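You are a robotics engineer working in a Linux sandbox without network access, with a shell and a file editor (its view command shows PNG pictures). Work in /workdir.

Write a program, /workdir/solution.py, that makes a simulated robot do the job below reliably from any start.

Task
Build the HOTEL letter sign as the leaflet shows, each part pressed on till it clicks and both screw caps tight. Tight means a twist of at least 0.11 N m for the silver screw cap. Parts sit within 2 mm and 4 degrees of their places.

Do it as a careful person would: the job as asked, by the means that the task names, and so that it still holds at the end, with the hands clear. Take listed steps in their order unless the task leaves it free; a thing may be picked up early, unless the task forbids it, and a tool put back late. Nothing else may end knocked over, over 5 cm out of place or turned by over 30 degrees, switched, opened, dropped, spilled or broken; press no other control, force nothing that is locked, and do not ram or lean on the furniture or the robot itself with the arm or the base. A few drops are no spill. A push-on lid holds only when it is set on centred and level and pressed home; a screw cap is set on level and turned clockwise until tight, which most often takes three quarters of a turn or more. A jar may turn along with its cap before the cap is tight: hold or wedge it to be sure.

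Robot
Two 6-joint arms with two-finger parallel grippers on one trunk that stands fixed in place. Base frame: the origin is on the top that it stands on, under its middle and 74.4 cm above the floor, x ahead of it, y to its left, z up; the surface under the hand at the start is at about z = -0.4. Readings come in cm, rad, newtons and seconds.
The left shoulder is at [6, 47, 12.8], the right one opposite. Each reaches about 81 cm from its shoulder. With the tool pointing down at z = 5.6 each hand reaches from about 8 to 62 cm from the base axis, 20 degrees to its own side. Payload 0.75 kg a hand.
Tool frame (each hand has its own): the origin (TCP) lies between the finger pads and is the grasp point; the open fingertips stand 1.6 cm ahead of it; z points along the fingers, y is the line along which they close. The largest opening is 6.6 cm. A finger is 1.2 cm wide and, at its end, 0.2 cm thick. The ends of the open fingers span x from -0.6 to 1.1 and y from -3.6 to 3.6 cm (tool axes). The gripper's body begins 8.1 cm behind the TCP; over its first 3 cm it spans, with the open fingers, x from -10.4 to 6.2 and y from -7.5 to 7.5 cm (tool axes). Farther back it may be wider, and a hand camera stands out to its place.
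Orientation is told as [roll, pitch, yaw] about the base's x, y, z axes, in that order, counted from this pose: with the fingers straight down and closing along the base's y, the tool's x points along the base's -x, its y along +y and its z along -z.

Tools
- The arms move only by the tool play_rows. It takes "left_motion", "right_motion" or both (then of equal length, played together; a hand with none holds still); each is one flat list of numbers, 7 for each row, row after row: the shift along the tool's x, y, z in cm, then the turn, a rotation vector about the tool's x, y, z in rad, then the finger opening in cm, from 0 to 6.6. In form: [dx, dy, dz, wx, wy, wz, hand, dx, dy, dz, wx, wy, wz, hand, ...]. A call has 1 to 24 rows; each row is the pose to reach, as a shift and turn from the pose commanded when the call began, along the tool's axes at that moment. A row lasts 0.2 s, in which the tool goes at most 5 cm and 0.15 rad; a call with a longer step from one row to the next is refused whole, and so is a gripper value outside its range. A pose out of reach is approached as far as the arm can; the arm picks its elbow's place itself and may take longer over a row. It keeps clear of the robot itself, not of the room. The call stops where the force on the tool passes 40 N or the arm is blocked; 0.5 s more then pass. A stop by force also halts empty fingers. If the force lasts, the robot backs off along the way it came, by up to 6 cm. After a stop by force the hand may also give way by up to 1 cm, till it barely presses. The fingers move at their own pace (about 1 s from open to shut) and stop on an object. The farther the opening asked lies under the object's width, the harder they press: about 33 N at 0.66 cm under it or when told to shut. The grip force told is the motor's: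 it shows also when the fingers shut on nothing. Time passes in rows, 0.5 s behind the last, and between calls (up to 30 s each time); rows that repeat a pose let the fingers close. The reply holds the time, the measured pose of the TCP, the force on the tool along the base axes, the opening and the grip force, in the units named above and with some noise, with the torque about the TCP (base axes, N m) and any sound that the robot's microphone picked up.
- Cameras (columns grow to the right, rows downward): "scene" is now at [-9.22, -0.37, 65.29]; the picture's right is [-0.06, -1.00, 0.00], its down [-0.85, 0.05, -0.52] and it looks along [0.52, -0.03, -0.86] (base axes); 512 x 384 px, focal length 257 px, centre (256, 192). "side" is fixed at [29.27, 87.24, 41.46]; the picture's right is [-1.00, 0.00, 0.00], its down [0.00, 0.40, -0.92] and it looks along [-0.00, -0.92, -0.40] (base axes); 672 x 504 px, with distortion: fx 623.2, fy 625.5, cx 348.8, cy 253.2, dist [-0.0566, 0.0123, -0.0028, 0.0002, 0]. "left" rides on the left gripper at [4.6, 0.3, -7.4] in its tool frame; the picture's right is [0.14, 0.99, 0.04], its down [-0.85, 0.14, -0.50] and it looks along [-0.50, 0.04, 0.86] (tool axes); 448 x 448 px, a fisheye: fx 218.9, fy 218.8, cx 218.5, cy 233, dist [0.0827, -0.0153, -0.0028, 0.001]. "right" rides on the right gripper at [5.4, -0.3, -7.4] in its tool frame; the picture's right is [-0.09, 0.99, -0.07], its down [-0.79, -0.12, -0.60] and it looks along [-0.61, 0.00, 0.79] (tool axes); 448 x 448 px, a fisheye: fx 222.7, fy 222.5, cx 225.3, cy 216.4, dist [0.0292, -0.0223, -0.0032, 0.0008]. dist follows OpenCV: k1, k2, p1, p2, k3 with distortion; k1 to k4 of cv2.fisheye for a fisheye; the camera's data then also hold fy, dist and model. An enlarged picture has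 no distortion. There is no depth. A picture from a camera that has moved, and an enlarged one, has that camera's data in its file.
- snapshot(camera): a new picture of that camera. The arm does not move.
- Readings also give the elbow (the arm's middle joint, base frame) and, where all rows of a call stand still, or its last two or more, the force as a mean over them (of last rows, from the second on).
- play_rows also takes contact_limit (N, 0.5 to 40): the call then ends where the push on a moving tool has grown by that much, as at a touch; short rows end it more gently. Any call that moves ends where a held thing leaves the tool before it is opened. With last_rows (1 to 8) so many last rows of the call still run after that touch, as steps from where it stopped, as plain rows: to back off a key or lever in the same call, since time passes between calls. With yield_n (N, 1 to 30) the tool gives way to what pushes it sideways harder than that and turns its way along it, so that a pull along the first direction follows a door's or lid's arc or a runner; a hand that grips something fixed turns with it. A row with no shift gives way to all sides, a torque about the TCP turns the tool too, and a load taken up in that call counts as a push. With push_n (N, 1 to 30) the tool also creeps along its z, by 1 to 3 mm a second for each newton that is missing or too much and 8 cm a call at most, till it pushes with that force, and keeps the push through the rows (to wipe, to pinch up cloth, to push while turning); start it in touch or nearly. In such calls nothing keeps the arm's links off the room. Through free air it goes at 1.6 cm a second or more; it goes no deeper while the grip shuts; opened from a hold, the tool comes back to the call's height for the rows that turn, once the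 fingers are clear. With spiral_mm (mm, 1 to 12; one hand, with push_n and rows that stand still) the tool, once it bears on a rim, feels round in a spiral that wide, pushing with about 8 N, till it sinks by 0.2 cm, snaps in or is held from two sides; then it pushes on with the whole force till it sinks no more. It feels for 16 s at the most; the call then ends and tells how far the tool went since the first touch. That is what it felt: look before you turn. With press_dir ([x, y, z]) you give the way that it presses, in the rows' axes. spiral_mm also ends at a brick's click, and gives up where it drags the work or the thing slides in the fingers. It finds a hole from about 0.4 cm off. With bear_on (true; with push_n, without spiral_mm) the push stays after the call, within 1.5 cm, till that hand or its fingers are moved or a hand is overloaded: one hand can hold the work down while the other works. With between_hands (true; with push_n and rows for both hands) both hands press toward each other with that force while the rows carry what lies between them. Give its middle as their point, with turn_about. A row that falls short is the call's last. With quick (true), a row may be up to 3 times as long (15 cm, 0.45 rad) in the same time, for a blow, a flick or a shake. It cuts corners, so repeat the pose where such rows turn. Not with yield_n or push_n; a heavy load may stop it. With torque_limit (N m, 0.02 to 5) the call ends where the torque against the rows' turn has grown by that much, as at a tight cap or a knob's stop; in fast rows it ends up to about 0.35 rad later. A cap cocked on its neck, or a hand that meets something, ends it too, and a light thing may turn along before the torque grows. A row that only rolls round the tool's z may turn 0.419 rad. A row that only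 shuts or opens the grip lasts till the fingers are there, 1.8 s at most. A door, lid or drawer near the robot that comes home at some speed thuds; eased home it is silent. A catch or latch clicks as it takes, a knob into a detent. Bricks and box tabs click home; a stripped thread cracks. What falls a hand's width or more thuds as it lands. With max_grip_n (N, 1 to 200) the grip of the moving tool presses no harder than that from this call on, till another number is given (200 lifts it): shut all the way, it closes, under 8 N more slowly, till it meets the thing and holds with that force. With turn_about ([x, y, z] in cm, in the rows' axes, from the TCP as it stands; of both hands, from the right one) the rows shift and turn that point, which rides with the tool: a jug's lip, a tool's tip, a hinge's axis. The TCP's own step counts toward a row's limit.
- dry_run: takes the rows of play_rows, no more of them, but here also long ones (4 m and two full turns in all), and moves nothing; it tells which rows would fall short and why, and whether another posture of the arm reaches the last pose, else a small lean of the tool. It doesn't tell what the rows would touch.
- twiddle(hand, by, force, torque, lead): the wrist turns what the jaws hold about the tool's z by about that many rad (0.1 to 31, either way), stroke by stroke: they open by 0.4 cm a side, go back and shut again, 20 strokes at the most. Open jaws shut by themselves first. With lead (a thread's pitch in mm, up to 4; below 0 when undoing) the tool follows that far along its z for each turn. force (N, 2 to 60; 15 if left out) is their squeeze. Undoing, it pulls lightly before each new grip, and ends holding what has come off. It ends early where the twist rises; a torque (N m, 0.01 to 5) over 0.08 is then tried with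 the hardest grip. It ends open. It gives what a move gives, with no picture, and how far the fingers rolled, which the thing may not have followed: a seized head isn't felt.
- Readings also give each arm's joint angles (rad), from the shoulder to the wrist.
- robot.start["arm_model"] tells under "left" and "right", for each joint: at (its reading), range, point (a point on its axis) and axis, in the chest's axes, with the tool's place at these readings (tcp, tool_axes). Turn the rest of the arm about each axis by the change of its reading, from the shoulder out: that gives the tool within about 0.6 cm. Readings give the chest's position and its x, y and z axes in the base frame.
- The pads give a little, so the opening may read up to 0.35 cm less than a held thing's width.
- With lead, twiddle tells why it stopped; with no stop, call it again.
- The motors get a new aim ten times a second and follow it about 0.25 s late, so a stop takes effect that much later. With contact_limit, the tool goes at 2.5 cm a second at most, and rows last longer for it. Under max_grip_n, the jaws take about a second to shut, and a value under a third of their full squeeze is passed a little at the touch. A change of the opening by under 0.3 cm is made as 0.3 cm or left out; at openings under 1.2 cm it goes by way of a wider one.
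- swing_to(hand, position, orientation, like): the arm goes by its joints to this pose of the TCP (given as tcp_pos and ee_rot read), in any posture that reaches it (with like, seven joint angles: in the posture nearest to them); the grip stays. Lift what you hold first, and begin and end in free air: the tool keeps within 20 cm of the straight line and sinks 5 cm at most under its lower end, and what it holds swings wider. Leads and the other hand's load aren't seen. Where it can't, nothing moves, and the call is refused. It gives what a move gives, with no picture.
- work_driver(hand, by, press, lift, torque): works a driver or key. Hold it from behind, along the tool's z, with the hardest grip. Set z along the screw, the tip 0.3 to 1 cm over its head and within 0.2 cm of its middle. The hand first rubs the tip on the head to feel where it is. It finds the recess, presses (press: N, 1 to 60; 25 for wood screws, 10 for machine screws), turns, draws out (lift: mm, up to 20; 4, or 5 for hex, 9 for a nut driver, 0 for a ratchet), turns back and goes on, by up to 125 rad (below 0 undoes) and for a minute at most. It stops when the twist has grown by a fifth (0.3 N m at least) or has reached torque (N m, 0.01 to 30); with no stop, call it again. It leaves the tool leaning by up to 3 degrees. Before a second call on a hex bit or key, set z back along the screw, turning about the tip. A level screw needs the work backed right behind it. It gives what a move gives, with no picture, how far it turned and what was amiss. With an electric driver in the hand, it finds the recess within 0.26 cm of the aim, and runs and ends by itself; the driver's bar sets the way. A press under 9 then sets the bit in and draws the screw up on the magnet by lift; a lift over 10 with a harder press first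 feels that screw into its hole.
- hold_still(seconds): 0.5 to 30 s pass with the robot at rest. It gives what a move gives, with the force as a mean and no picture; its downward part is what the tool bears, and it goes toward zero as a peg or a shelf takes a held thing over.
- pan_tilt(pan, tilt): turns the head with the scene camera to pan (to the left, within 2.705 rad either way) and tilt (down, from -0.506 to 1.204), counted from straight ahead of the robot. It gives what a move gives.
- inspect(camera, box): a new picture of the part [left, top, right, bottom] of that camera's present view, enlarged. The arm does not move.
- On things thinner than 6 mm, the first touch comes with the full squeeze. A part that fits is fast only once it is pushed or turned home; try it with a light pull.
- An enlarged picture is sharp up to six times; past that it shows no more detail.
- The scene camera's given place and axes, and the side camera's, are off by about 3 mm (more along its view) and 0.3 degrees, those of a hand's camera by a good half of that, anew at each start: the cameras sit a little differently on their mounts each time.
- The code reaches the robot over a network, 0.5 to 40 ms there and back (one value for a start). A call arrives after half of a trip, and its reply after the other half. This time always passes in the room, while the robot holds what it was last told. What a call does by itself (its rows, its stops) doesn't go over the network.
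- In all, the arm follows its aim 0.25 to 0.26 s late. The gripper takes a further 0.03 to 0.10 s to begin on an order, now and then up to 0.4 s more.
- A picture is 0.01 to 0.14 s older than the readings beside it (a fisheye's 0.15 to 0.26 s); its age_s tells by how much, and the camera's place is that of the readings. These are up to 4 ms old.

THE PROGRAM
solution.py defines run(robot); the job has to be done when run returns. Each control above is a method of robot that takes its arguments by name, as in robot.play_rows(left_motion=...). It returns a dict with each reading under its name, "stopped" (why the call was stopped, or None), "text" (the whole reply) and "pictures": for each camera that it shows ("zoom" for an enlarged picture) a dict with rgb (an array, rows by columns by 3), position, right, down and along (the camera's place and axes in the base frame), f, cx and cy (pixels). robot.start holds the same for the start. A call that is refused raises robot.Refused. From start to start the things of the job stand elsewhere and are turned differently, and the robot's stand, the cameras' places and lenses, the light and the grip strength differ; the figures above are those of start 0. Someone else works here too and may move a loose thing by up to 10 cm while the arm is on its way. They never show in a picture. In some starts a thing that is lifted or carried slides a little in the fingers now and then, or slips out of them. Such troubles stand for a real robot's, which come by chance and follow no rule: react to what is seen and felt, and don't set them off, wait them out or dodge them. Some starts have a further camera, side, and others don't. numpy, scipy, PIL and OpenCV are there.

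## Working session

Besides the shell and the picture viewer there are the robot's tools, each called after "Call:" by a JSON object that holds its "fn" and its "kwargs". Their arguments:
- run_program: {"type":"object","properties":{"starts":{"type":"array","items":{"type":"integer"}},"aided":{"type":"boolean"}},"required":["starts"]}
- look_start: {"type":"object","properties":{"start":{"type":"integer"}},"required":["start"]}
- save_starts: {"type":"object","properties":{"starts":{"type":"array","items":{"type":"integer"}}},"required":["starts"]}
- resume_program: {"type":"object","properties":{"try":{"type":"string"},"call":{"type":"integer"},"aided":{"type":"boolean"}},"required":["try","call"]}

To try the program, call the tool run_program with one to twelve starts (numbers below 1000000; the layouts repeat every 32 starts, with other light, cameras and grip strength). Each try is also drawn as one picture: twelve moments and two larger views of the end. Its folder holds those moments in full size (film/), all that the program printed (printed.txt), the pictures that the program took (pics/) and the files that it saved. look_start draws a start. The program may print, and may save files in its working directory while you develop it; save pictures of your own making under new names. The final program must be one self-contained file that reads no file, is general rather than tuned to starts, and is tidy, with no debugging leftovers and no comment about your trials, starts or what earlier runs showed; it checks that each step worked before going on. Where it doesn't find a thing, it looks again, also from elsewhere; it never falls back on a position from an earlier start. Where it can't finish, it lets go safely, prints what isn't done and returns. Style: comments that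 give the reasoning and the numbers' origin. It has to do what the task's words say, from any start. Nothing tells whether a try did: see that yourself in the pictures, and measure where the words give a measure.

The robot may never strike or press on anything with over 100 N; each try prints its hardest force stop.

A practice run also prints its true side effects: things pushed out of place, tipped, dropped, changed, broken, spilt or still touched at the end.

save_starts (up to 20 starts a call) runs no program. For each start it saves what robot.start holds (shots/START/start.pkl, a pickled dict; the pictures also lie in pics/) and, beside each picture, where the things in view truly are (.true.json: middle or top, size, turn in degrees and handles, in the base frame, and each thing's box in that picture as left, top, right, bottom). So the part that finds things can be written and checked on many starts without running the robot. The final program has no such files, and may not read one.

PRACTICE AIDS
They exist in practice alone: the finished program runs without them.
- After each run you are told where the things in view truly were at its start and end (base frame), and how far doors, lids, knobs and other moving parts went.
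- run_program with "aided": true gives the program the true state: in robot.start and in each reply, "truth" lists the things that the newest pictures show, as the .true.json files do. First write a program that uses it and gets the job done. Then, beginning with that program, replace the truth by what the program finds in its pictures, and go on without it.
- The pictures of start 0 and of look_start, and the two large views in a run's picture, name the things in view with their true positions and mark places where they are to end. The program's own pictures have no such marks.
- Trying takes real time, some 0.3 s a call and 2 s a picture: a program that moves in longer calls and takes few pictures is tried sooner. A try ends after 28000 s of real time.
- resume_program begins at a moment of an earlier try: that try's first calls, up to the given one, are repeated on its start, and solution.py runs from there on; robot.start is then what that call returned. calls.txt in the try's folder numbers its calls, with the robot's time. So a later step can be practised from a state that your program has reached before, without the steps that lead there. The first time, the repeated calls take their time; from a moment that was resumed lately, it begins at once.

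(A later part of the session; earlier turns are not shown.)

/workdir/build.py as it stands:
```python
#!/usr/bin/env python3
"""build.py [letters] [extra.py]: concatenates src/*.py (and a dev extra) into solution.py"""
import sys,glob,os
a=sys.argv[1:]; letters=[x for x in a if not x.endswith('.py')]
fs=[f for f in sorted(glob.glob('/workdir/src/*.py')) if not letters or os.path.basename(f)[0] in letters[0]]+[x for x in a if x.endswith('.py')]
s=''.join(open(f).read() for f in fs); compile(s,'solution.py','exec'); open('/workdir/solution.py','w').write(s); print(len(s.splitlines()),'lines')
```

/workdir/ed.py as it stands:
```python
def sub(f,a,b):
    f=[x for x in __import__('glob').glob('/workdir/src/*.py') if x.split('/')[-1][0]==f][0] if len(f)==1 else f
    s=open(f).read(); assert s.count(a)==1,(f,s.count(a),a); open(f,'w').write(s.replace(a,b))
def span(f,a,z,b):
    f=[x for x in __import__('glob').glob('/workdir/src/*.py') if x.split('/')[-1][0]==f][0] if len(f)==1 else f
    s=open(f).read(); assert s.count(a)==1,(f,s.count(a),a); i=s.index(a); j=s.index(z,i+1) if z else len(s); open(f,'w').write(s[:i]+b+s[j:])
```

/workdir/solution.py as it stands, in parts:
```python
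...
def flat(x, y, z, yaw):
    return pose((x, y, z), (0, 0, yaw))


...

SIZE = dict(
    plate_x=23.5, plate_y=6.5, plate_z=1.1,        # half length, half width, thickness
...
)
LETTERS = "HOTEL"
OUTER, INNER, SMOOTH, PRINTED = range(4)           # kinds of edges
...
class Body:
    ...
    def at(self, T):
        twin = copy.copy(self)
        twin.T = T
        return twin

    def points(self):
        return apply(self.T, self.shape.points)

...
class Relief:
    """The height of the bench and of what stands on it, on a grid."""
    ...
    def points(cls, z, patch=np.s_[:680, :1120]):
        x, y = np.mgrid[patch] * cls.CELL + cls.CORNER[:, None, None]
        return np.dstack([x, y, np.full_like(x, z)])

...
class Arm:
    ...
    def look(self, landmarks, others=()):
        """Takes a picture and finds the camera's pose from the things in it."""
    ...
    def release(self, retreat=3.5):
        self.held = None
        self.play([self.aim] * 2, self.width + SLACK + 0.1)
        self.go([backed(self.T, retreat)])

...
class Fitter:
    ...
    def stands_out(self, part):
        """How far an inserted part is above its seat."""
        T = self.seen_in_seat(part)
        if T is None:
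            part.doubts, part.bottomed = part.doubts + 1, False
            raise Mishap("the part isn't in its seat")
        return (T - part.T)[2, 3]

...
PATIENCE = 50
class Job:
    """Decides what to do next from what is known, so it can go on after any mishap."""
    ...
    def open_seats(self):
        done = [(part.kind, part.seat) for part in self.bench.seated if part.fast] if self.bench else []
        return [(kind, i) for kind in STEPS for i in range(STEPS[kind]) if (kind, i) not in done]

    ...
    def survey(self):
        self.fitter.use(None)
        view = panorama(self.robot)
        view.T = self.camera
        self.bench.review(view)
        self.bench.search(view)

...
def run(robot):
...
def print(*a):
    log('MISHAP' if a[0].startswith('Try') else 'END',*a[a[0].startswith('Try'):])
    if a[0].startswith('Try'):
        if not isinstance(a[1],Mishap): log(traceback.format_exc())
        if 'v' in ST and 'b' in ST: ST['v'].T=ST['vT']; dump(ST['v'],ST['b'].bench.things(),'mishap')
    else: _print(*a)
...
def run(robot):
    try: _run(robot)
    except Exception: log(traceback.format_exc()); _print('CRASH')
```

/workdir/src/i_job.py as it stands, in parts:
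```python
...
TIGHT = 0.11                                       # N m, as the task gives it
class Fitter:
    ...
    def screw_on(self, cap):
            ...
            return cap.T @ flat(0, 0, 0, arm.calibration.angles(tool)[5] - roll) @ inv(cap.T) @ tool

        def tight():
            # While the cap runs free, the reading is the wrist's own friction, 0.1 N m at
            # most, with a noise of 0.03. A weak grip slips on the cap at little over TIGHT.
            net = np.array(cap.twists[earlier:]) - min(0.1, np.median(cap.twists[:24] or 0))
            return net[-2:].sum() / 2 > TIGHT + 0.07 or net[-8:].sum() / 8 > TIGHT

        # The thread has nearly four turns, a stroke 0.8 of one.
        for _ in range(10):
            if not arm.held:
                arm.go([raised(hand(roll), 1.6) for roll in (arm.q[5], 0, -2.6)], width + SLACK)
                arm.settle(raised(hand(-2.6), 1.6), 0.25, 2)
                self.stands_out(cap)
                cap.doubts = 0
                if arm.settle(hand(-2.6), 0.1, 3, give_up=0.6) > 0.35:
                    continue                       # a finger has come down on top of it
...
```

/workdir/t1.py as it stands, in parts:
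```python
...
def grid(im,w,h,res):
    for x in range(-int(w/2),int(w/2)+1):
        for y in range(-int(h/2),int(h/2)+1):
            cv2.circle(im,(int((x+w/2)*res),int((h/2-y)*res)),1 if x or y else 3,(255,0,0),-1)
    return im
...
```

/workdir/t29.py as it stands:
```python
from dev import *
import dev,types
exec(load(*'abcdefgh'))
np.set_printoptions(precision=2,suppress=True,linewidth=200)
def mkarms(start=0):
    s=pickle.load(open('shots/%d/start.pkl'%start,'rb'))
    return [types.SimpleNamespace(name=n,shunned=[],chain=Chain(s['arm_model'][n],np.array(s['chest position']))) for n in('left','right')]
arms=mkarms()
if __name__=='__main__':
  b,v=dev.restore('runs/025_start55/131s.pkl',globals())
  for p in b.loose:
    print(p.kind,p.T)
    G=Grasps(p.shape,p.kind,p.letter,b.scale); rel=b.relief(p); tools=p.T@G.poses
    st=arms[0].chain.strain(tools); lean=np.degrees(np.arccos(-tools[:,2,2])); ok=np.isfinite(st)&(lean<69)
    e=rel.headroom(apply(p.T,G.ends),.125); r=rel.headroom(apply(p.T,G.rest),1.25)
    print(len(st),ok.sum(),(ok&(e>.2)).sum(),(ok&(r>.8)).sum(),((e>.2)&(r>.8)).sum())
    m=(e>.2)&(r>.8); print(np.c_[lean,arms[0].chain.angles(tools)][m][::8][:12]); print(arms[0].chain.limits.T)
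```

```bash
cd /workdir && cat src/h_plan.py; cat x/hooks.py
```

```text
# --------------------------------------------------------------------------
# Planning grasps. A part that no single grasp brings to its seat, because it
# lies on its side or on the other arm's half, is set down and taken anew.
# --------------------------------------------------------------------------

SLACK = 0.8                                        # how much wider than the part the fingers open
REGRASP_COST = 2.5                                 # on the scale of Grasps.costs
EARLY_RELEASE = 0.35                               # a brick let go this far from upright rights itself


def seats_of(bench, kind, i):
    """Where the i-th part of a kind belongs: all poses that look alike."""
    s, base = SIZE, bench.plate
    if kind == "face":
        base = next((part for part in bench.seated if (part.kind, part.seat) == ("block", i)), None)
    place = dict(module=(slot_x(i), s["row_y"], s["module_z"] / 2 - s["slot_z"]),
                 block=((i - 2) * s["pitch"], s["row_y"], s["block_z"] / 2),
                 face=(0, 0, (s["block_z"] + s["face_z"]) / 2),
                 bar=(0, s["groove_y"], s["bar_z"] / 2 - s["groove_z"]),
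                 cap=((2 * i - 1) * s["stud_x"], s["stud_y"], s["cap_z"] / 2))[kind]
    ways = 8 if kind == "cap" else 1 if kind in ("block", "face") and LETTERS[i] in "TEL" else 2
    return [base.T @ flat(*np.multiply(place, bench.scale), np.pi * (2 * k / ways + (kind == "bar") / 2))
            for k in range(ways) if base]


def pinches(kind, letter):
    """Pairs of faces to grip: the middle's x and y, the direction between them, their distance."""
    s, (X, Y, Z) = SIZE, np.eye(3)
    if kind == "cap":
        return [(0, 0, x * X + y * Y, 2 * s["cap_r"]) for x, y in circle(0, 0, 1, 18)[:9]]
    if kind == "module":
        return ([(0, 0, Y, 2 * s["module_y"]), (0, 0, Z, s["module_z"])]
                + [(0, y, X, 2 * s["module_x"]) for y in (-1.1, 0, 1.1)])
    if kind == "bar":
        return [(0, y, way, width) for y in (-6.2, -2.2, 2.2, 6.2)
                for way, width in ((X, 2 * s["bar_x"]), (Z, s["bar_z"]))]
    stem, beam, wide = s["stem"], s["beam"], 2 * s["letter_x"]
    x, y = (wide - stem) / 2, s["letter_y"] - beam / 2
    return dict(
        H=[(0, k, X, wide) for k in (-y, 0, y)] + [(j, k, X, stem) for j in (-x, x) for k in (-2.5, 2.5)]
        + [(0, 0, Y, beam)],
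        O=[(0, k, X, wide) for k in (-1.6, 0, 1.6)] + [(j, 0, X, stem) for j in (-x, x)]
        + [(0, k, Y, beam) for k in (-y, y)],
        T=[(0, 0, X, stem), (0, -2.5, X, stem), (0, y, X, wide), (-2.2, y, Y, beam), (2.2, y, Y, beam)],
        E=[((s["e_beam"] - wide / 2) / 2, 0, X, s["e_beam"] + wide / 2), (0, y, X, wide), (0, -y, X, wide)]
        + [(0.7, k, Y, beam) for k in (-y, 0, y)],
        L=[(-x, -0.4, X, stem), (-x, 2.5, X, stem), (0, -y, X, wide), (0.7, -y, Y, beam)])[letter]


@functools.lru_cache(None)
class Grasps:
    """All ways to hold a shape: each pinch, from all round its closing axis, at two depths."""

    # How far the fingertips reach past the part's middle. They have to stay
    # some 3 mm above what the part lies on or sinks into.
    DEPTHS = dict(module=(-0.1, -0.28), block=(0.1, -0.45), face=(0.15, 0.0), bar=(0.05, -0.15),
                  cap=(0.1, -0.2))

    def __init__(self, shape, kind, letter, scale):
        # A cap is to be turned, so it is held near the tool's axis.
        tip, rows = TIP - (0.1 * (kind == "cap"), 0, 0), []
        for x, y, way, width in pinches(kind, letter):
            middle, width = scale * np.array([x, y, 0]), scale * width
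            ends, rest = hand_points(width + SLACK)
            first = -UP if way[2] == 0 else np.cross(way, (0, 1, 0))
            for angle, closing, (shallow, depth) in itertools.product(
                    np.radians(np.arange(0, 360, 10)), (way, -way), enumerate(self.DEPTHS[kind])):
                ahead = apply(pose(turn=angle * way), first)
                G = pose(middle + depth * ahead, np.c_[np.cross(closing, ahead), closing, ahead]) @ pose(-tip)
                room = shape.distance(apply(G, ends)).min()
                if room > 0.1 and shape.distance(apply(G, rest)).min() > 1:
                    out_of_view = apply(inv(G), shape.corners)[:, 0].max() > 8.5
                    rows.append((G, width, norm(middle), 0.3 * (shallow + out_of_view) + ramp(room, 0.3, 0.1),
                                 apply(G, ends), apply(G, rest)))
        self.kind = kind
        self.poses, self.widths, self.offsets, self.flaws, self.ends, self.rest = map(np.array, zip(*rows))

    def costs(self, T, relief, arms, seating=False):
        """How awkward each arm and grasp is with the part at T; infinite if impossible."""
        tools = T @ self.poses
        lean = np.arccos(np.clip(-tools[:, 2, 2], -1, 1))
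        costs, some = np.full((len(arms), len(tools)), np.inf), lean < 1.2
        for cost, arm in zip(costs, arms):
            cost[some] = arm.chain.strain(tools[some])
            for shunned in arm.shunned:
                cost += 1.5 * ramp(norm(((tools - shunned) * [6, 6, 6, 1]).reshape(-1, 16)), 8, 3)
        some = np.isfinite(costs).any(0)
        ends, rest = apply(T, self.ends[some]), apply(T, self.rest[some])
        blocked = (relief.headroom(ends, 0.125) < 0.2) | (relief.headroom(rest, 1.25) < 0.6)
        costs[:, some] += (np.where(blocked, np.inf, 0) + 0.6 * (relief.headroom(ends, 0.375) < 0.2)
                           + ramp(relief.headroom(rest, 2.5), 2.5, 0.5))
        if seating:
            # A leaning hand is pushed aside as it bears down; a part held off its
            # middle tips, and a module held by its ends rolls.
            costs += 50 * lean ** 2 + 0.45 * self.offsets + (self.kind == "module") * (self.widths > 3)
            costs[:, (lean > 0.1) & (self.kind == "cap")] = np.inf
        return costs + self.flaws + 1.5 * lean ** 2 + 0.15 * self.offsets


def stable_turns(shape):
    """The ways a shape can stand, each with its height as a multiple of its footing."""
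    for side in SIDES:
        corners = apply(side, shape.corners)
        foot = corners[corners[:, 2] < corners[:, 2].min() + 0.01]
        footing = min(foot[:, :2].max(0).min(), -foot[:, :2].min(0).max())
        if -foot[0, 2] < 9 * footing:
            yield side, -foot[0, 2] / footing


def free_places(part, relief, level):
    """Poses on flat, free ground, mostly between the arms, with a cost for tall ones."""
    rng, places = np.random.default_rng(0), []
    ways = list(stable_turns(part.shape))
    for side, tallness in ways[:1] if tilt_of(part.T) < 0.7 else ways:
        half = abs(apply(side, part.shape.corners)).max(0)
        patch = np.mgrid[-1:1:12j, -1:1:12j, 0:1].reshape(3, -1).T * (half + 0.6)
        found = []
        for x, y, yaw in rng.uniform((8, -1, -np.pi), (50, 1, np.pi), (3000, 3)):
            T = flat(x, 10 * y + 25 * y ** 5, 0, yaw)
            heights = relief.under(apply(T, patch))
            if np.ptp(heights) < 0.05 and heights[0] < level + 1.5:
                found.append((raised(T, heights[0] + half[2]) @ side, 8 * ramp(tallness, 1.5, 3)))
                if len(found) == (200 if tilt_of(part.T) < 0.7 else 70):
                    break
        places += found
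    return places


Move = collections.namedtuple("Move", "part arm grasp width target last cost")


def opening_for(move, relief):
    """An opening that leaves the fingers as much room on their outside as on their inside."""
    slack = SLACK
    while slack < 1.8:
        ends = apply(move.grasp, hand_points(move.width + 2 * slack - 0.4)[0])
        if (move.part.shape.distance(ends).min() < 0.1
                or relief.headroom(apply(move.part.T, ends), 0.125) < 0.15):
            break
        slack += 0.2
    return min(move.width + slack, WIDEST)


def pressing_pose(arm, part, seat, scale):
    """The upright hand with its fingertips on top of a seated part: strain, pose, opening."""
    # The two tips press on either side of the part's middle, clear of a block's pegs.
    # Even on a module they are apart: pressed 2 mm off its middle, it tips and doesn't click.
    x = SIZE["letter_x"] - SIZE["stem"] / 2
    spots = dict(H=((-x, 0), (x, 0)), O=((-x, 0), (x, 0)), E=((-x, 0), (1.05, 0)), L=((-1.4, 1.9), (0.85, -2.85)))
    a, b = scale * np.array(spots.get(part.letter, ((-0.27, 0), (0.27, 0))))
    top = seat @ flat(*(a + b) / 2, part.shape.half[2], np.arctan2(*(b - a)[::-1]))
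    poses = np.array([top @ pose(turn=spun("z", yaw) @ DOWN) @ pose(-TIP) for yaw in (-np.pi / 2, np.pi / 2)])
    strain = arm.chain.strain(poses)
    return strain.min(), poses[strain.argmin()], norm(b - a)


def seating_costs(bench, arms, part, seats, relief):
    """For each seat pose, arm and grasp. The arm has to be able to press there, too."""
    grasps = Grasps(part.shape, part.kind, part.letter, bench.scale)
    strain = [[2 * pressing_pose(arm, part, seats[0], bench.scale)[0]] for arm in arms]
    return np.array([grasps.costs(T, relief, arms, True) for T in seats]) + strain


def direct_cost(bench, arms, part, seats):
    grasps, relief = Grasps(part.shape, part.kind, part.letter, bench.scale), bench.relief(part)
    return (grasps.costs(part.T, relief, arms) + seating_costs(bench, arms, part, seats, relief)).min()


def plan(bench, arms, part, seats, take=None):
    """The first move, if any, on a part's cheapest way to its seat or, with no seat, aside."""
    grasps, relief = Grasps(part.shape, part.kind, part.letter, bench.scale), bench.relief(part)
    take = grasps.costs(part.T, relief, arms) if take is None else take
    if seats:
        targets, onward = list(seats), seating_costs(bench, arms, part, seats, relief)
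    else:
        targets = [T for T, tall in free_places(part, relief, bench.level) if not tall
                   and bench.plate.distance(T[:3, 3]) > 4 and norm((T - part.T)[:3, 3]) > 8]
        # Chance has a say, so that a part doesn't go to and fro between two bad places.
        onward = np.reshape([grasps.costs(T, relief, arms) + np.random.rand() for T in targets],
                            (-1, *take.shape))
    if not targets:
        return []
    if seats and (take + onward).min() > REGRASP_COST:
        puts, retakes = [], []
        for T, extra in free_places(part, relief, bench.level):
            retake = grasps.costs(T, relief, arms)
            rolls = part.kind == "module" and abs(T[2, 2]) > 0.9 > abs(part.T[2, 2]) + 0.2
            for angle in (0, -EARLY_RELEASE, EARLY_RELEASE) if rolls else (0,):
                early = T @ pose(turn=(0, angle, 0))
                targets.append(raised(early, 0.25 * bool(angle) - relief.headroom(apply(early, part.shape.corners))))
                puts.append(grasps.costs(targets[-1], relief, arms) + 0.4 if angle else retake)
                retakes.append(retake + extra + REGRASP_COST)
        finish = onward
        for _ in range(3 if puts else 0):
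            rest = (np.array(retakes) + onward.min(0)).min((1, 2), keepdims=True)
            onward = np.vstack([finish, puts + rest])
    total = take + onward
    k, a, g = np.unravel_index(total.argmin(), total.shape)
    if np.isfinite(total[k, a, g]):
        return [Move(part, arms[a], grasps.poses[g], grasps.widths[g], targets[k], k < len(seats), total.min())]
    return []


def plan_hand_over(bench, arms, part, seats):
    """The two moves that roll a bar by a quarter turn: one hand passes it to the other,
    each leaning 45 degrees to its own side. One hand alone can't lean far enough."""
    grasps, relief = Grasps(part.shape, part.kind, part.letter, bench.scale), bench.relief(part)
    take, by_end, options = grasps.costs(part.T, relief, arms), grasps.offsets > 4, []
    for x, yaw, quarters in itertools.product((34, 42), (-np.pi / 2, np.pi / 2), range(4)):
        T = rolled(flat(x, 0, 0, yaw), quarters + 0.5)
        T = raised(T, 3 - relief.headroom(part.at(T).points(), 2.5))
        there = grasps.costs(T, relief, arms)
        there[np.outer((1, -1), (T @ grasps.poses)[:, 1, 2]) > -0.6] = np.inf
        for a, arm in enumerate(arms):
            # One hand holds an end, if possible the first. The second doesn't come from underneath.
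            first = take[a] + there[a] + 3 * ~by_end
            g = first.argmin()
            second = np.where((by_end != by_end[g]) & (grasps.poses[:, 2, 2] < 0.5), there, np.inf)
            second[a] = np.inf
            options.append((Move(part, arm, grasps.poses[g], grasps.widths[g], T, False,
                                 first[g] + second.min()), second))
    first, second = min(options, key=lambda option: option[0].cost)
    if not np.isfinite(first.cost):
        return []
    then = plan(bench, arms, part, seats, second) or plan(bench, arms, part, [], second)
    return then and [first, *then]


def in_the_way(bench, arms, part):
    """The loose parts that the hand would come near in taking a part, by the easiest grasp first."""
    grasps = Grasps(part.shape, part.kind, part.letter, bench.scale)
    costs = grasps.costs(part.T, Relief(bench.floor, bench.sign()), arms).min(0)
    for g in np.argsort(costs)[:np.isfinite(costs).sum()]:
        hand = apply(part.T, np.vstack([grasps.ends[g], grasps.rest[g]]))
        gaps = {other: other.distance(hand).min() for other in bench.loose}
        yield from (other for other in sorted(gaps, key=gaps.get) if gaps[other] < 1.5)


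def next_moves(bench, arms, part, seats):
    """The moves up to the next letting go; none if there is no way."""
    if part.kind == "bar" and seats:
        # Its top and its bottom look alike: until a press has told, either may be the top.
        ways = [rolled(part.T, quarters) for quarters in ((0,) if part.tops[0] else (0, 2))]
        for part.T in sorted(ways, key=tilt_of):
            moves = (plan if tilt_of(part.T) < np.pi / 4 else plan_hand_over)(bench, arms, part, seats)
            if moves:
                break
    else:
        moves = plan(bench, arms, part, seats)
    if not moves:
        # A part that is hemmed in is moved aside, or else what is in the way.
        for other in dict.fromkeys([part, *in_the_way(bench, arms, part)]):
            moves = moves or plan(bench, arms, other, [])
    return moves


import time, pickle, traceback
np.set_printoptions(precision=2,suppress=True,linewidth=200)
LOG=open('log.txt','w'); ST=dict(t=0,n=0,w=time.time(),fits=[],tw=[])
def log(*a): _print('%4d'%ST['t'],*a,file=LOG,flush=True)
_print=print
def print(*a):
    log('MISHAP' if a[0].startswith('Try') else 'END',*a[a[0].startswith('Try'):])
    if a[0].startswith('Try'):
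        if not isinstance(a[1],Mishap): log(traceback.format_exc())
        if 'v' in ST and 'b' in ST: ST['v'].T=ST['vT']; dump(ST['v'],ST['b'].bench.things(),'mishap')
    else: _print(*a)
def dump(view,bodies,name):
    k=2 if view.rgb.shape[0]<500 else 1
    im=cv2.resize(view.rgb*(.7+.3*view.usable[...,None]),None,fx=k,fy=k,interpolation=cv2.INTER_CUBIC).clip(0,255).astype('u1')
    for u in (view.project(visible_edges(view,bodies,spacing=5)[0])+.5)*k-.5:
        if 0<=u[0]<im.shape[1]-1 and 0<=u[1]<im.shape[0]-1: im[int(u[1]):int(u[1])+2,int(u[0]):int(u[0])+2]=(255,0,0)
    cv2.imwrite('%03d%s.jpg'%(ST['n'],name),im[...,::-1],[1,85])
def keep(s,view,name):
    v=dict(vars(view)); v['rgb']=np.uint8(v['rgb']); [v.pop(k,0) for k in('field','fit')]
    pickle.dump((v,s.plate.T,s.scale,s.grey,np.packbits(np.uint8(s.cluttered)),[[(p.kind,p.letter,p.T) for p in L] for L in(s.loose,s.seated)]),open(name+'.pkl','wb'))
def hook(cls,name,before=None,after=None):
    f=getattr(cls,name)
    def g(self,*a,**k):
        c=before(self,*a,**k) if before else None
        try: r=f(self,*a,**k)
        except Mishap:
            if name in('stands_out','check_hold','take','hand_over'): after(self,None,c,*a,**k)
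            raise
        if after: after(self,r,c,*a,**k)
        return r
    setattr(cls,name,g)
_fb=fit_body
def fit_body(*a):
    f=_fb(*a); ST['fits'].append(f); return f
_rf=refine
def refine(*a):
    ST['last']=_rf(*a); return ST['last']
hook(Calibration,'expect',after=lambda s,r,c,q:ST.update(exp=r[0]))
FIT=lambda:'/'.join('%.2f'%f.score for f in ST['fits'][-2:])
def _note(s,r,c,reply):
    ST['t']=reply['t']
    if reply.get('heard') or reply['stopped']: log('   HEARD' ,reply.get('heard'),reply['stopped'],s.force)
    ST['tw'].append(s.torque[2])
hook(Arm,'note',after=_note)
hook(Fitter,'__init__',lambda s,*a:ST.update(b=s))
def _look(s,v,c,*a): ST['n']+=1; ST['v']=v; ST['vT']=v.T; ST['fits']=[]; ST['l']='#%d look %.2f/%d %s'%(ST['n'],ST['last'].score,ST['last'].count,gap(ST['exp'],v.T)[:3])
hook(Arm,'look',after=_look)
def _again(s,r,c,view,part):
    if view.fisheye is not None:
        log('  ',ST['l'],'part %.2f'%r[1],gap(part.T,r[0].T),r[0].tops if part.kind=='module' else ''); dump(view,s.things(part)+[r[0],s.mat],'sight')
        keep(s,view,'%03d'%ST['n'])
hook(Bench,'find_again',after=_again)
def _hold(s,r,c):
    log('  ',ST['l'],'hold',FIT(),gap(c,s.arm.hold),'w %.2f'%s.arm.width); v=ST['v']; v.T=s.arm.calibration.poses(s.arm.q)[1]; dump(v,s.bench.things(),'hold')
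hook(Fitter,'check_hold',lambda s:s.arm.hold,_hold)
LEAN=lambda T:int(round(180-np.degrees(tilt_of(T))))
hook(Fitter,'take',lambda s,m:log('MOVE',m.part.kind,m.part.letter,m.arm.name,m.part.T[:3,3],'->',m.target[:3,3],'seat' if m.last else 'stage','lean',LEAN(m.part.T@m.grasp),LEAN(m.target@m.grasp),'w %.2f cost %.1f wall %d'%(m.width,m.cost,time.time()-ST['w'])),
     lambda s,r,c,m:log('  ',ST['l'],'took',r,FIT(),'w %.2f'%m.arm.width,'miss',gap(m.part.T@m.grasp,m.arm.T)[:3]))
hook(Fitter,'insert',lambda s,seat:ST.update(seat=seat))
def OFF():
    b=ST.get('b'); return gap(np.eye(4),inv(ST['seat'])@b.arm.T@b.arm.hold) if 'seat' in ST and b.arm and b.arm.held and norm((b.arm.held.T-ST['seat'])[:3,3])<4 else ''
hook(Arm,'lower',lambda s,d,f:OFF(),lambda s,r,c,d,f:log('   lower',c,OFF(),s.force))
hook(Arm,'push',None,lambda s,r,c,f,a:log('   push %d'%norm(np.array(f))[-1],OFF(),apply(s.T,TIP),s.force))
hook(Arm,'release',lambda s,r=0:r==1.5 and log('   TWIST',np.array(ST['tw'][-12:]),'w %.2f'%s.width))
hook(Fitter,'seen_in_seat',None,lambda s,r,c,p:(log('  ',ST['l'],'STANDS',FIT(),gap(np.eye(4),inv(p.T)@ST['fits'][-1].T)),dump(ST['v'],s.bench.things(),'seated')))
hook(Fitter,'calibrate',None,lambda s,r,c,a:log('calibrated',s.arm.name,ST['l']))
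def _search(s,r,c,view,keys=KINDS):
    if keys==KINDS: ST['n']+=1; log('#%d SURVEY missing'%ST['n'],s.missing(),'scale %.3f'%s.scale,s.plate.T[:3,3]); dump(view,s.things(),'survey'); keep(s,view,'%03ds'%ST['n'])
hook(Bench,'search',None,_search)
hook(Fitter,'hand_over',None,lambda s,r,c,p,m:(log('  ',ST['l'],'HANDED',FIT(),'w %.2f'%m.arm.width,m.arm.held and gap(inv(m.grasp),m.arm.hold)),dump(ST['v'],s.bench.things(),'hand')))
def peek(b,point,half=12,cam='scene'):
    v=View(b.robot.start['pictures'][cam]); v.T=b.camera if cam=='scene' else v.T
    u=v.project(np.array(point)); r=half*v.f[0]/norm(point-v.T[:3,3])
    im=b.robot.inspect(camera=cam,box=[float(x) for x in (u[0]-r,u[1]-.75*r,u[0]+r,u[1]+.75*r)])['pictures']['zoom']['rgb']
    ST['n']+=1; cv2.imwrite('%03dpeek.jpg'%ST['n'],np.uint8(im)[...,::-1]); log('   #%d peek'%ST['n'])
SET=open('settle.txt','w')
hook(Arm,'settle',lambda s,T,*a,**k:ST.update(goal=s.calibration.angles(T),att=0,desc=int('give_up' in k)),lambda s,r,c,*a,**k:(ST.pop('goal'),r>.35 and log('   settle off %.2f'%r)))
def _play(s,r,c,*a,**k):
    if 'goal' in ST: _print(ST['t'],int(s.name=='left'),ST['desc'],ST['att'],*ST['goal'],*(s.aim-s.aim_for(ST['goal'])),*(s.q-ST['goal']),file=SET,flush=True); ST['att']+=1
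hook(Arm,'play',None,_play)
_run=run
def run(robot):
    try: _run(robot)
    except Exception: log(traceback.format_exc()); _print('CRASH')
```

```bash
cd /workdir && tail -32 runs/045_start177/calls.txt | cut -c1-260; ls runs/045_start177 | grep -vE "^[0-9]{3}"; cat t45.py; cat ends.py
```

```text
866 1484.4 s play_rows
867 1486.3 s play_rows
868 1487.3 s play_rows
869 1488.6 s play_rows
870 1489.9 s play_rows
871 1491.2 s play_rows
872 1492.5 s play_rows
873 1493.9 s play_rows
874 1495.2 s play_rows
875 1496.5 s play_rows
876 1497.8 s play_rows
877 1499.1 s play_rows
878 1500.5 s play_rows
879 1501.8 s play_rows
880 1503.1 s play_rows
881 1504.2 s play_rows
882 1505.1 s play_rows
883 1505.1 s snapshot
884 1510.0 s play_rows
885 1510.0 s snapshot
886 1510.0 s inspect
887 1510.0 s inspect
888 1510.0 s inspect
889 1510.0 s inspect
890 1510.1 s inspect
891 1510.1 s inspect
892 1510.1 s inspect
893 1510.1 s inspect
894 1510.1 s inspect
895 1510.1 s inspect
896 1510.2 s inspect
897 1510.2 s inspect
calls.txt
film.png
log.txt
printed.txt
settle.txt
solution.py
import glob,re,sys,numpy as np
np.set_printoptions(precision=2,suppress=True,linewidth=200)
for f in sorted(glob.glob('runs/%s*/log.txt'%sys.argv[1])):
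    caps=[]
    for l in open(f):
        if 'MOVE cap' in l: caps.append([])
        if 'TWIST' in l: caps[-1].append((int(l.split()[0]),np.array(re.search(r'\[(.*)\]',l).group(1).split(),float)))
    for c in caps:
        if c: print(f[5:-8],len(c),'free %.2f max %.2f'%(np.median([x[1] for x in c[:-1]] or 0),np.max([x[1] for x in c[:-1]] or 0)),'last',' '.join('%d'%round(100*x) for x in c[-1][1][-8:]))
# final survey of each run of a batch: the plate only
from t29 import *
import t29,sys
ims=[]
for d in sorted(glob.glob('runs/%s_*'%sys.argv[1])):
    v,T,k=pickle.load(open(sorted(glob.glob(d+'/*s.pkl'))[-1],'rb'))[:3]; w=View.__new__(View); vars(w).update(v); w.rgb=np.float32(w.rgb)
    y,x=np.mgrid[9:-8:170j,-24:24:480j]; im=np.uint8(w.sample(w.project(apply(T,np.dstack([x,y,0*x])))))
    cv2.putText(im,d.split('start')[1],(3,16),0,.6,(0,255,0),2); ims.append(im)
mont(ims,'v/a.png',3,1)
```

```bash
cd /workdir && cp -r src src_056
cat > e1.py <<'E'
from ed import *
span('i','''        def tight():
''','''        # The thread has nearly four turns''','''        def twist(count):
            """The mean of the last readings, less what was read while the cap ran free:
            that is the wrist's own friction, 0.1 N m at most."""
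            net = np.array(cap.twists[earlier:]) - min(0.1, np.median(cap.twists[:24] or 0))
            return net[-count:].sum() / count

        def tight():
            # A reading has a noise of 0.03 N m. A weak grip slips on the cap at little over TIGHT.
            return twist(2) > TIGHT + 0.07 or twist(8) > TIGHT

''')
E
cat ed.py
```

```text
def sub(f,a,b):
    f=[x for x in __import__('glob').glob('/workdir/src/*.py') if x.split('/')[-1][0]==f][0] if len(f)==1 else f
    s=open(f).read(); assert s.count(a)==1,(f,s.count(a),a); open(f,'w').write(s.replace(a,b))
def span(f,a,z,b):
    f=[x for x in __import__('glob').glob('/workdir/src/*.py') if x.split('/')[-1][0]==f][0] if len(f)==1 else f
    s=open(f).read(); assert s.count(a)==1,(f,s.count(a),a); i=s.index(a); j=s.index(z,i+1) if z else len(s); open(f,'w').write(s[:i]+b+s[j:])
```

```bash
cd /workdir && cat >> e1.py <<'E'
sub('i','''        return tight() and self.stands_out(cap) < 0.35
''','''        # A cap that is cocked on its stud resists as well, but it stands high.
        done = tight() and self.stands_out(cap) < 0.35
        if done:
            print(f"Cap {cap.seat + 1} is tight at {max(twist(2), twist(8)):.2f} N m.")
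        return done
''')
sub('i','''        # The thread has nearly four turns, a stroke 0.8 of one.
''','''        # The thread has nearly four turns. A stroke, nearly all of the wrist's range, is 0.8 of one.
''')
sub('j','''PATIENCE = 50
''','''PATIENCE = 50
SEARCHES = 5                                       # likewise after so many vain searches of the whole bench
''')
sub('j','''        self.bench = self.camera = self.fitter = None
''','''        self.bench = self.camera = self.fitter = None
        self.vain_searches = 0                     # since the last part was made fast
''')
sub('j','''            bench.refuted.clear()
''','''            bench.refuted.clear()
            self.vain_searches += 1
''')
sub('j','''        if home:
            robot.clicks = 0
''','''        if home:
            robot.clicks = self.vain_searches = 0
''')
sub('j','''            if not self.open_seats():
                self.survey()
''','''            if not self.open_seats():
                self.survey()                      # a last check that all parts are still in their seats
''')
sub('j','''def run(robot):
    job, trouble = Job(robot), False
    actions = collections.Counter()
''','''def run(robot):
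    job, trouble = Job(robot), False
    actions = collections.Counter()                # by the number of open seats; five spare ones to let go
''')
sub('j','''            if still_open and actions[still_open] <= PATIENCE:
''','''            if still_open and actions[still_open] <= PATIENCE and job.vain_searches < SEARCHES:
''')
sub('j','''        in_place = part.at(''','''        # A loose part that lies on the seat or close by it is cleared away first.
        in_place = part.at(''')
sub('j','''    def survey(self):
''','''    def survey(self):
        """Looks over the bench with the arms drawn in. The head hasn't moved since the first look."""
''')
sub('f','''BENCH = np.array(''','''# The outline of what the arms can reach of the table.
BENCH = np.array(''')
sub('f','''    tile = size / min(6, 1150 / whole.f[0])
''','''    tile = size / min(6, 1150 / whole.f[0])        # the focal length for that, from some 75 cm away
''')
sub('g','''    points = Relief.points(0)[120:560:12, 120:1000:12]
''','''    points = Relief.points(0)[120:560:12, 120:1000:12]  # every 1.5 cm, up to 60 cm ahead and 55 aside
''')
sub('g','''        self.cluttered = 0
''','''        # Other people's things are what is left over once the large parts have been found.
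        self.cluttered = 0
''')
sub('g','''        suspects = [part for part in self.seated if part.was_fast and not part.fast]
''','''        # The seats are checked after a pop and at the end. An empty one clears the other suspects.
        suspects = [part for part in self.seated if part.was_fast and not part.fast]
''')
sub('b','''    """The height of the bench and of what stands on it, on a grid."""
''','''    """The height of the bench and of what stands on it, on a grid finer than a fingertip is thick."""
''')
sub('d','''    PARTS = dict(offset=''','''    # Standard deviations at the outset: 2 degrees a joint, as the task has it. What the
    # model leaves over ("local") measures about 0.8 mm and 4 mrad.
    PARTS = dict(offset=''')
sub('e','''    def release(self, retreat=3.5):
''','''    def release(self, retreat=3.5):
        """Opens only as far as the plan has found room for, and backs out."""
''')
sub('h','''        finish = onward
''','''        # Each round allows one more setting down; three roll any part right over.
        finish = onward
''')
sub('h','''            T = flat(x, 10 * y + 25 * y ** 5, 0, yaw)
''','''            T = flat(x, 10 * y + 25 * y ** 5, 0, yaw)  # over half of them within 10 cm of the middle
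''')
E
python3 e1.py && ./build.py && awk 'length>120' solution.py | wc -l; grep -nE "print|open\(|pickle|import " solution.py; python3 - <<'E'
# unused top-level names and methods
import ast,re
s=open('/workdir/solution.py').read(); t=ast.parse(s)
names=[n.name for n in ast.walk(t) if isinstance(n,(ast.FunctionDef,ast.ClassDef))]+[x.id for n in t.body if isinstance(n,ast.Assign) for tt in n.targets for x in ast.walk(tt) if isinstance(x,ast.Name)]
print([n for n in set(names) if len(re.findall(r'\b%s\b'%n,s))<2])
print([k for k in re.findall(r'(\w+)=',s[s.index('SIZE = dict'):s.index('LETTERS =')]) if '"%s"'%k not in s])
E
```

```text
2413 lines
0
18:import collections
19:import copy
20:import functools
21:import itertools
23:import cv2
24:import numpy as np
25:from scipy.optimize import linear_sum_assignment
2201:            print(f"Cap {cap.seat + 1} is tight at {max(twist(2), twist(8)):.2f} N m.")
2410:            print("Trying anew:", mishap)
2413:    print("Not done: " + ", ".join(todo) if todo else "The sign is built.")
['__getattr__', 'run']
['module_bevel', 'bar_bevel']
```

```bash
cd /workdir && python3 - <<'E'
from ed import *
sub('h','# over half of them within 10 cm of the middle','# two thirds of them within 10 cm of the middle')
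sub('h','# Each round allows one more setting down; three roll any part right over.','# Each round allows for one more setting down on the way.')
E
./build.py && md5sum solution.py && cp solution.py final_057.py
```

```text
2413 lines
bebc07742d1132031e3e9e8c05123fb1  solution.py
```

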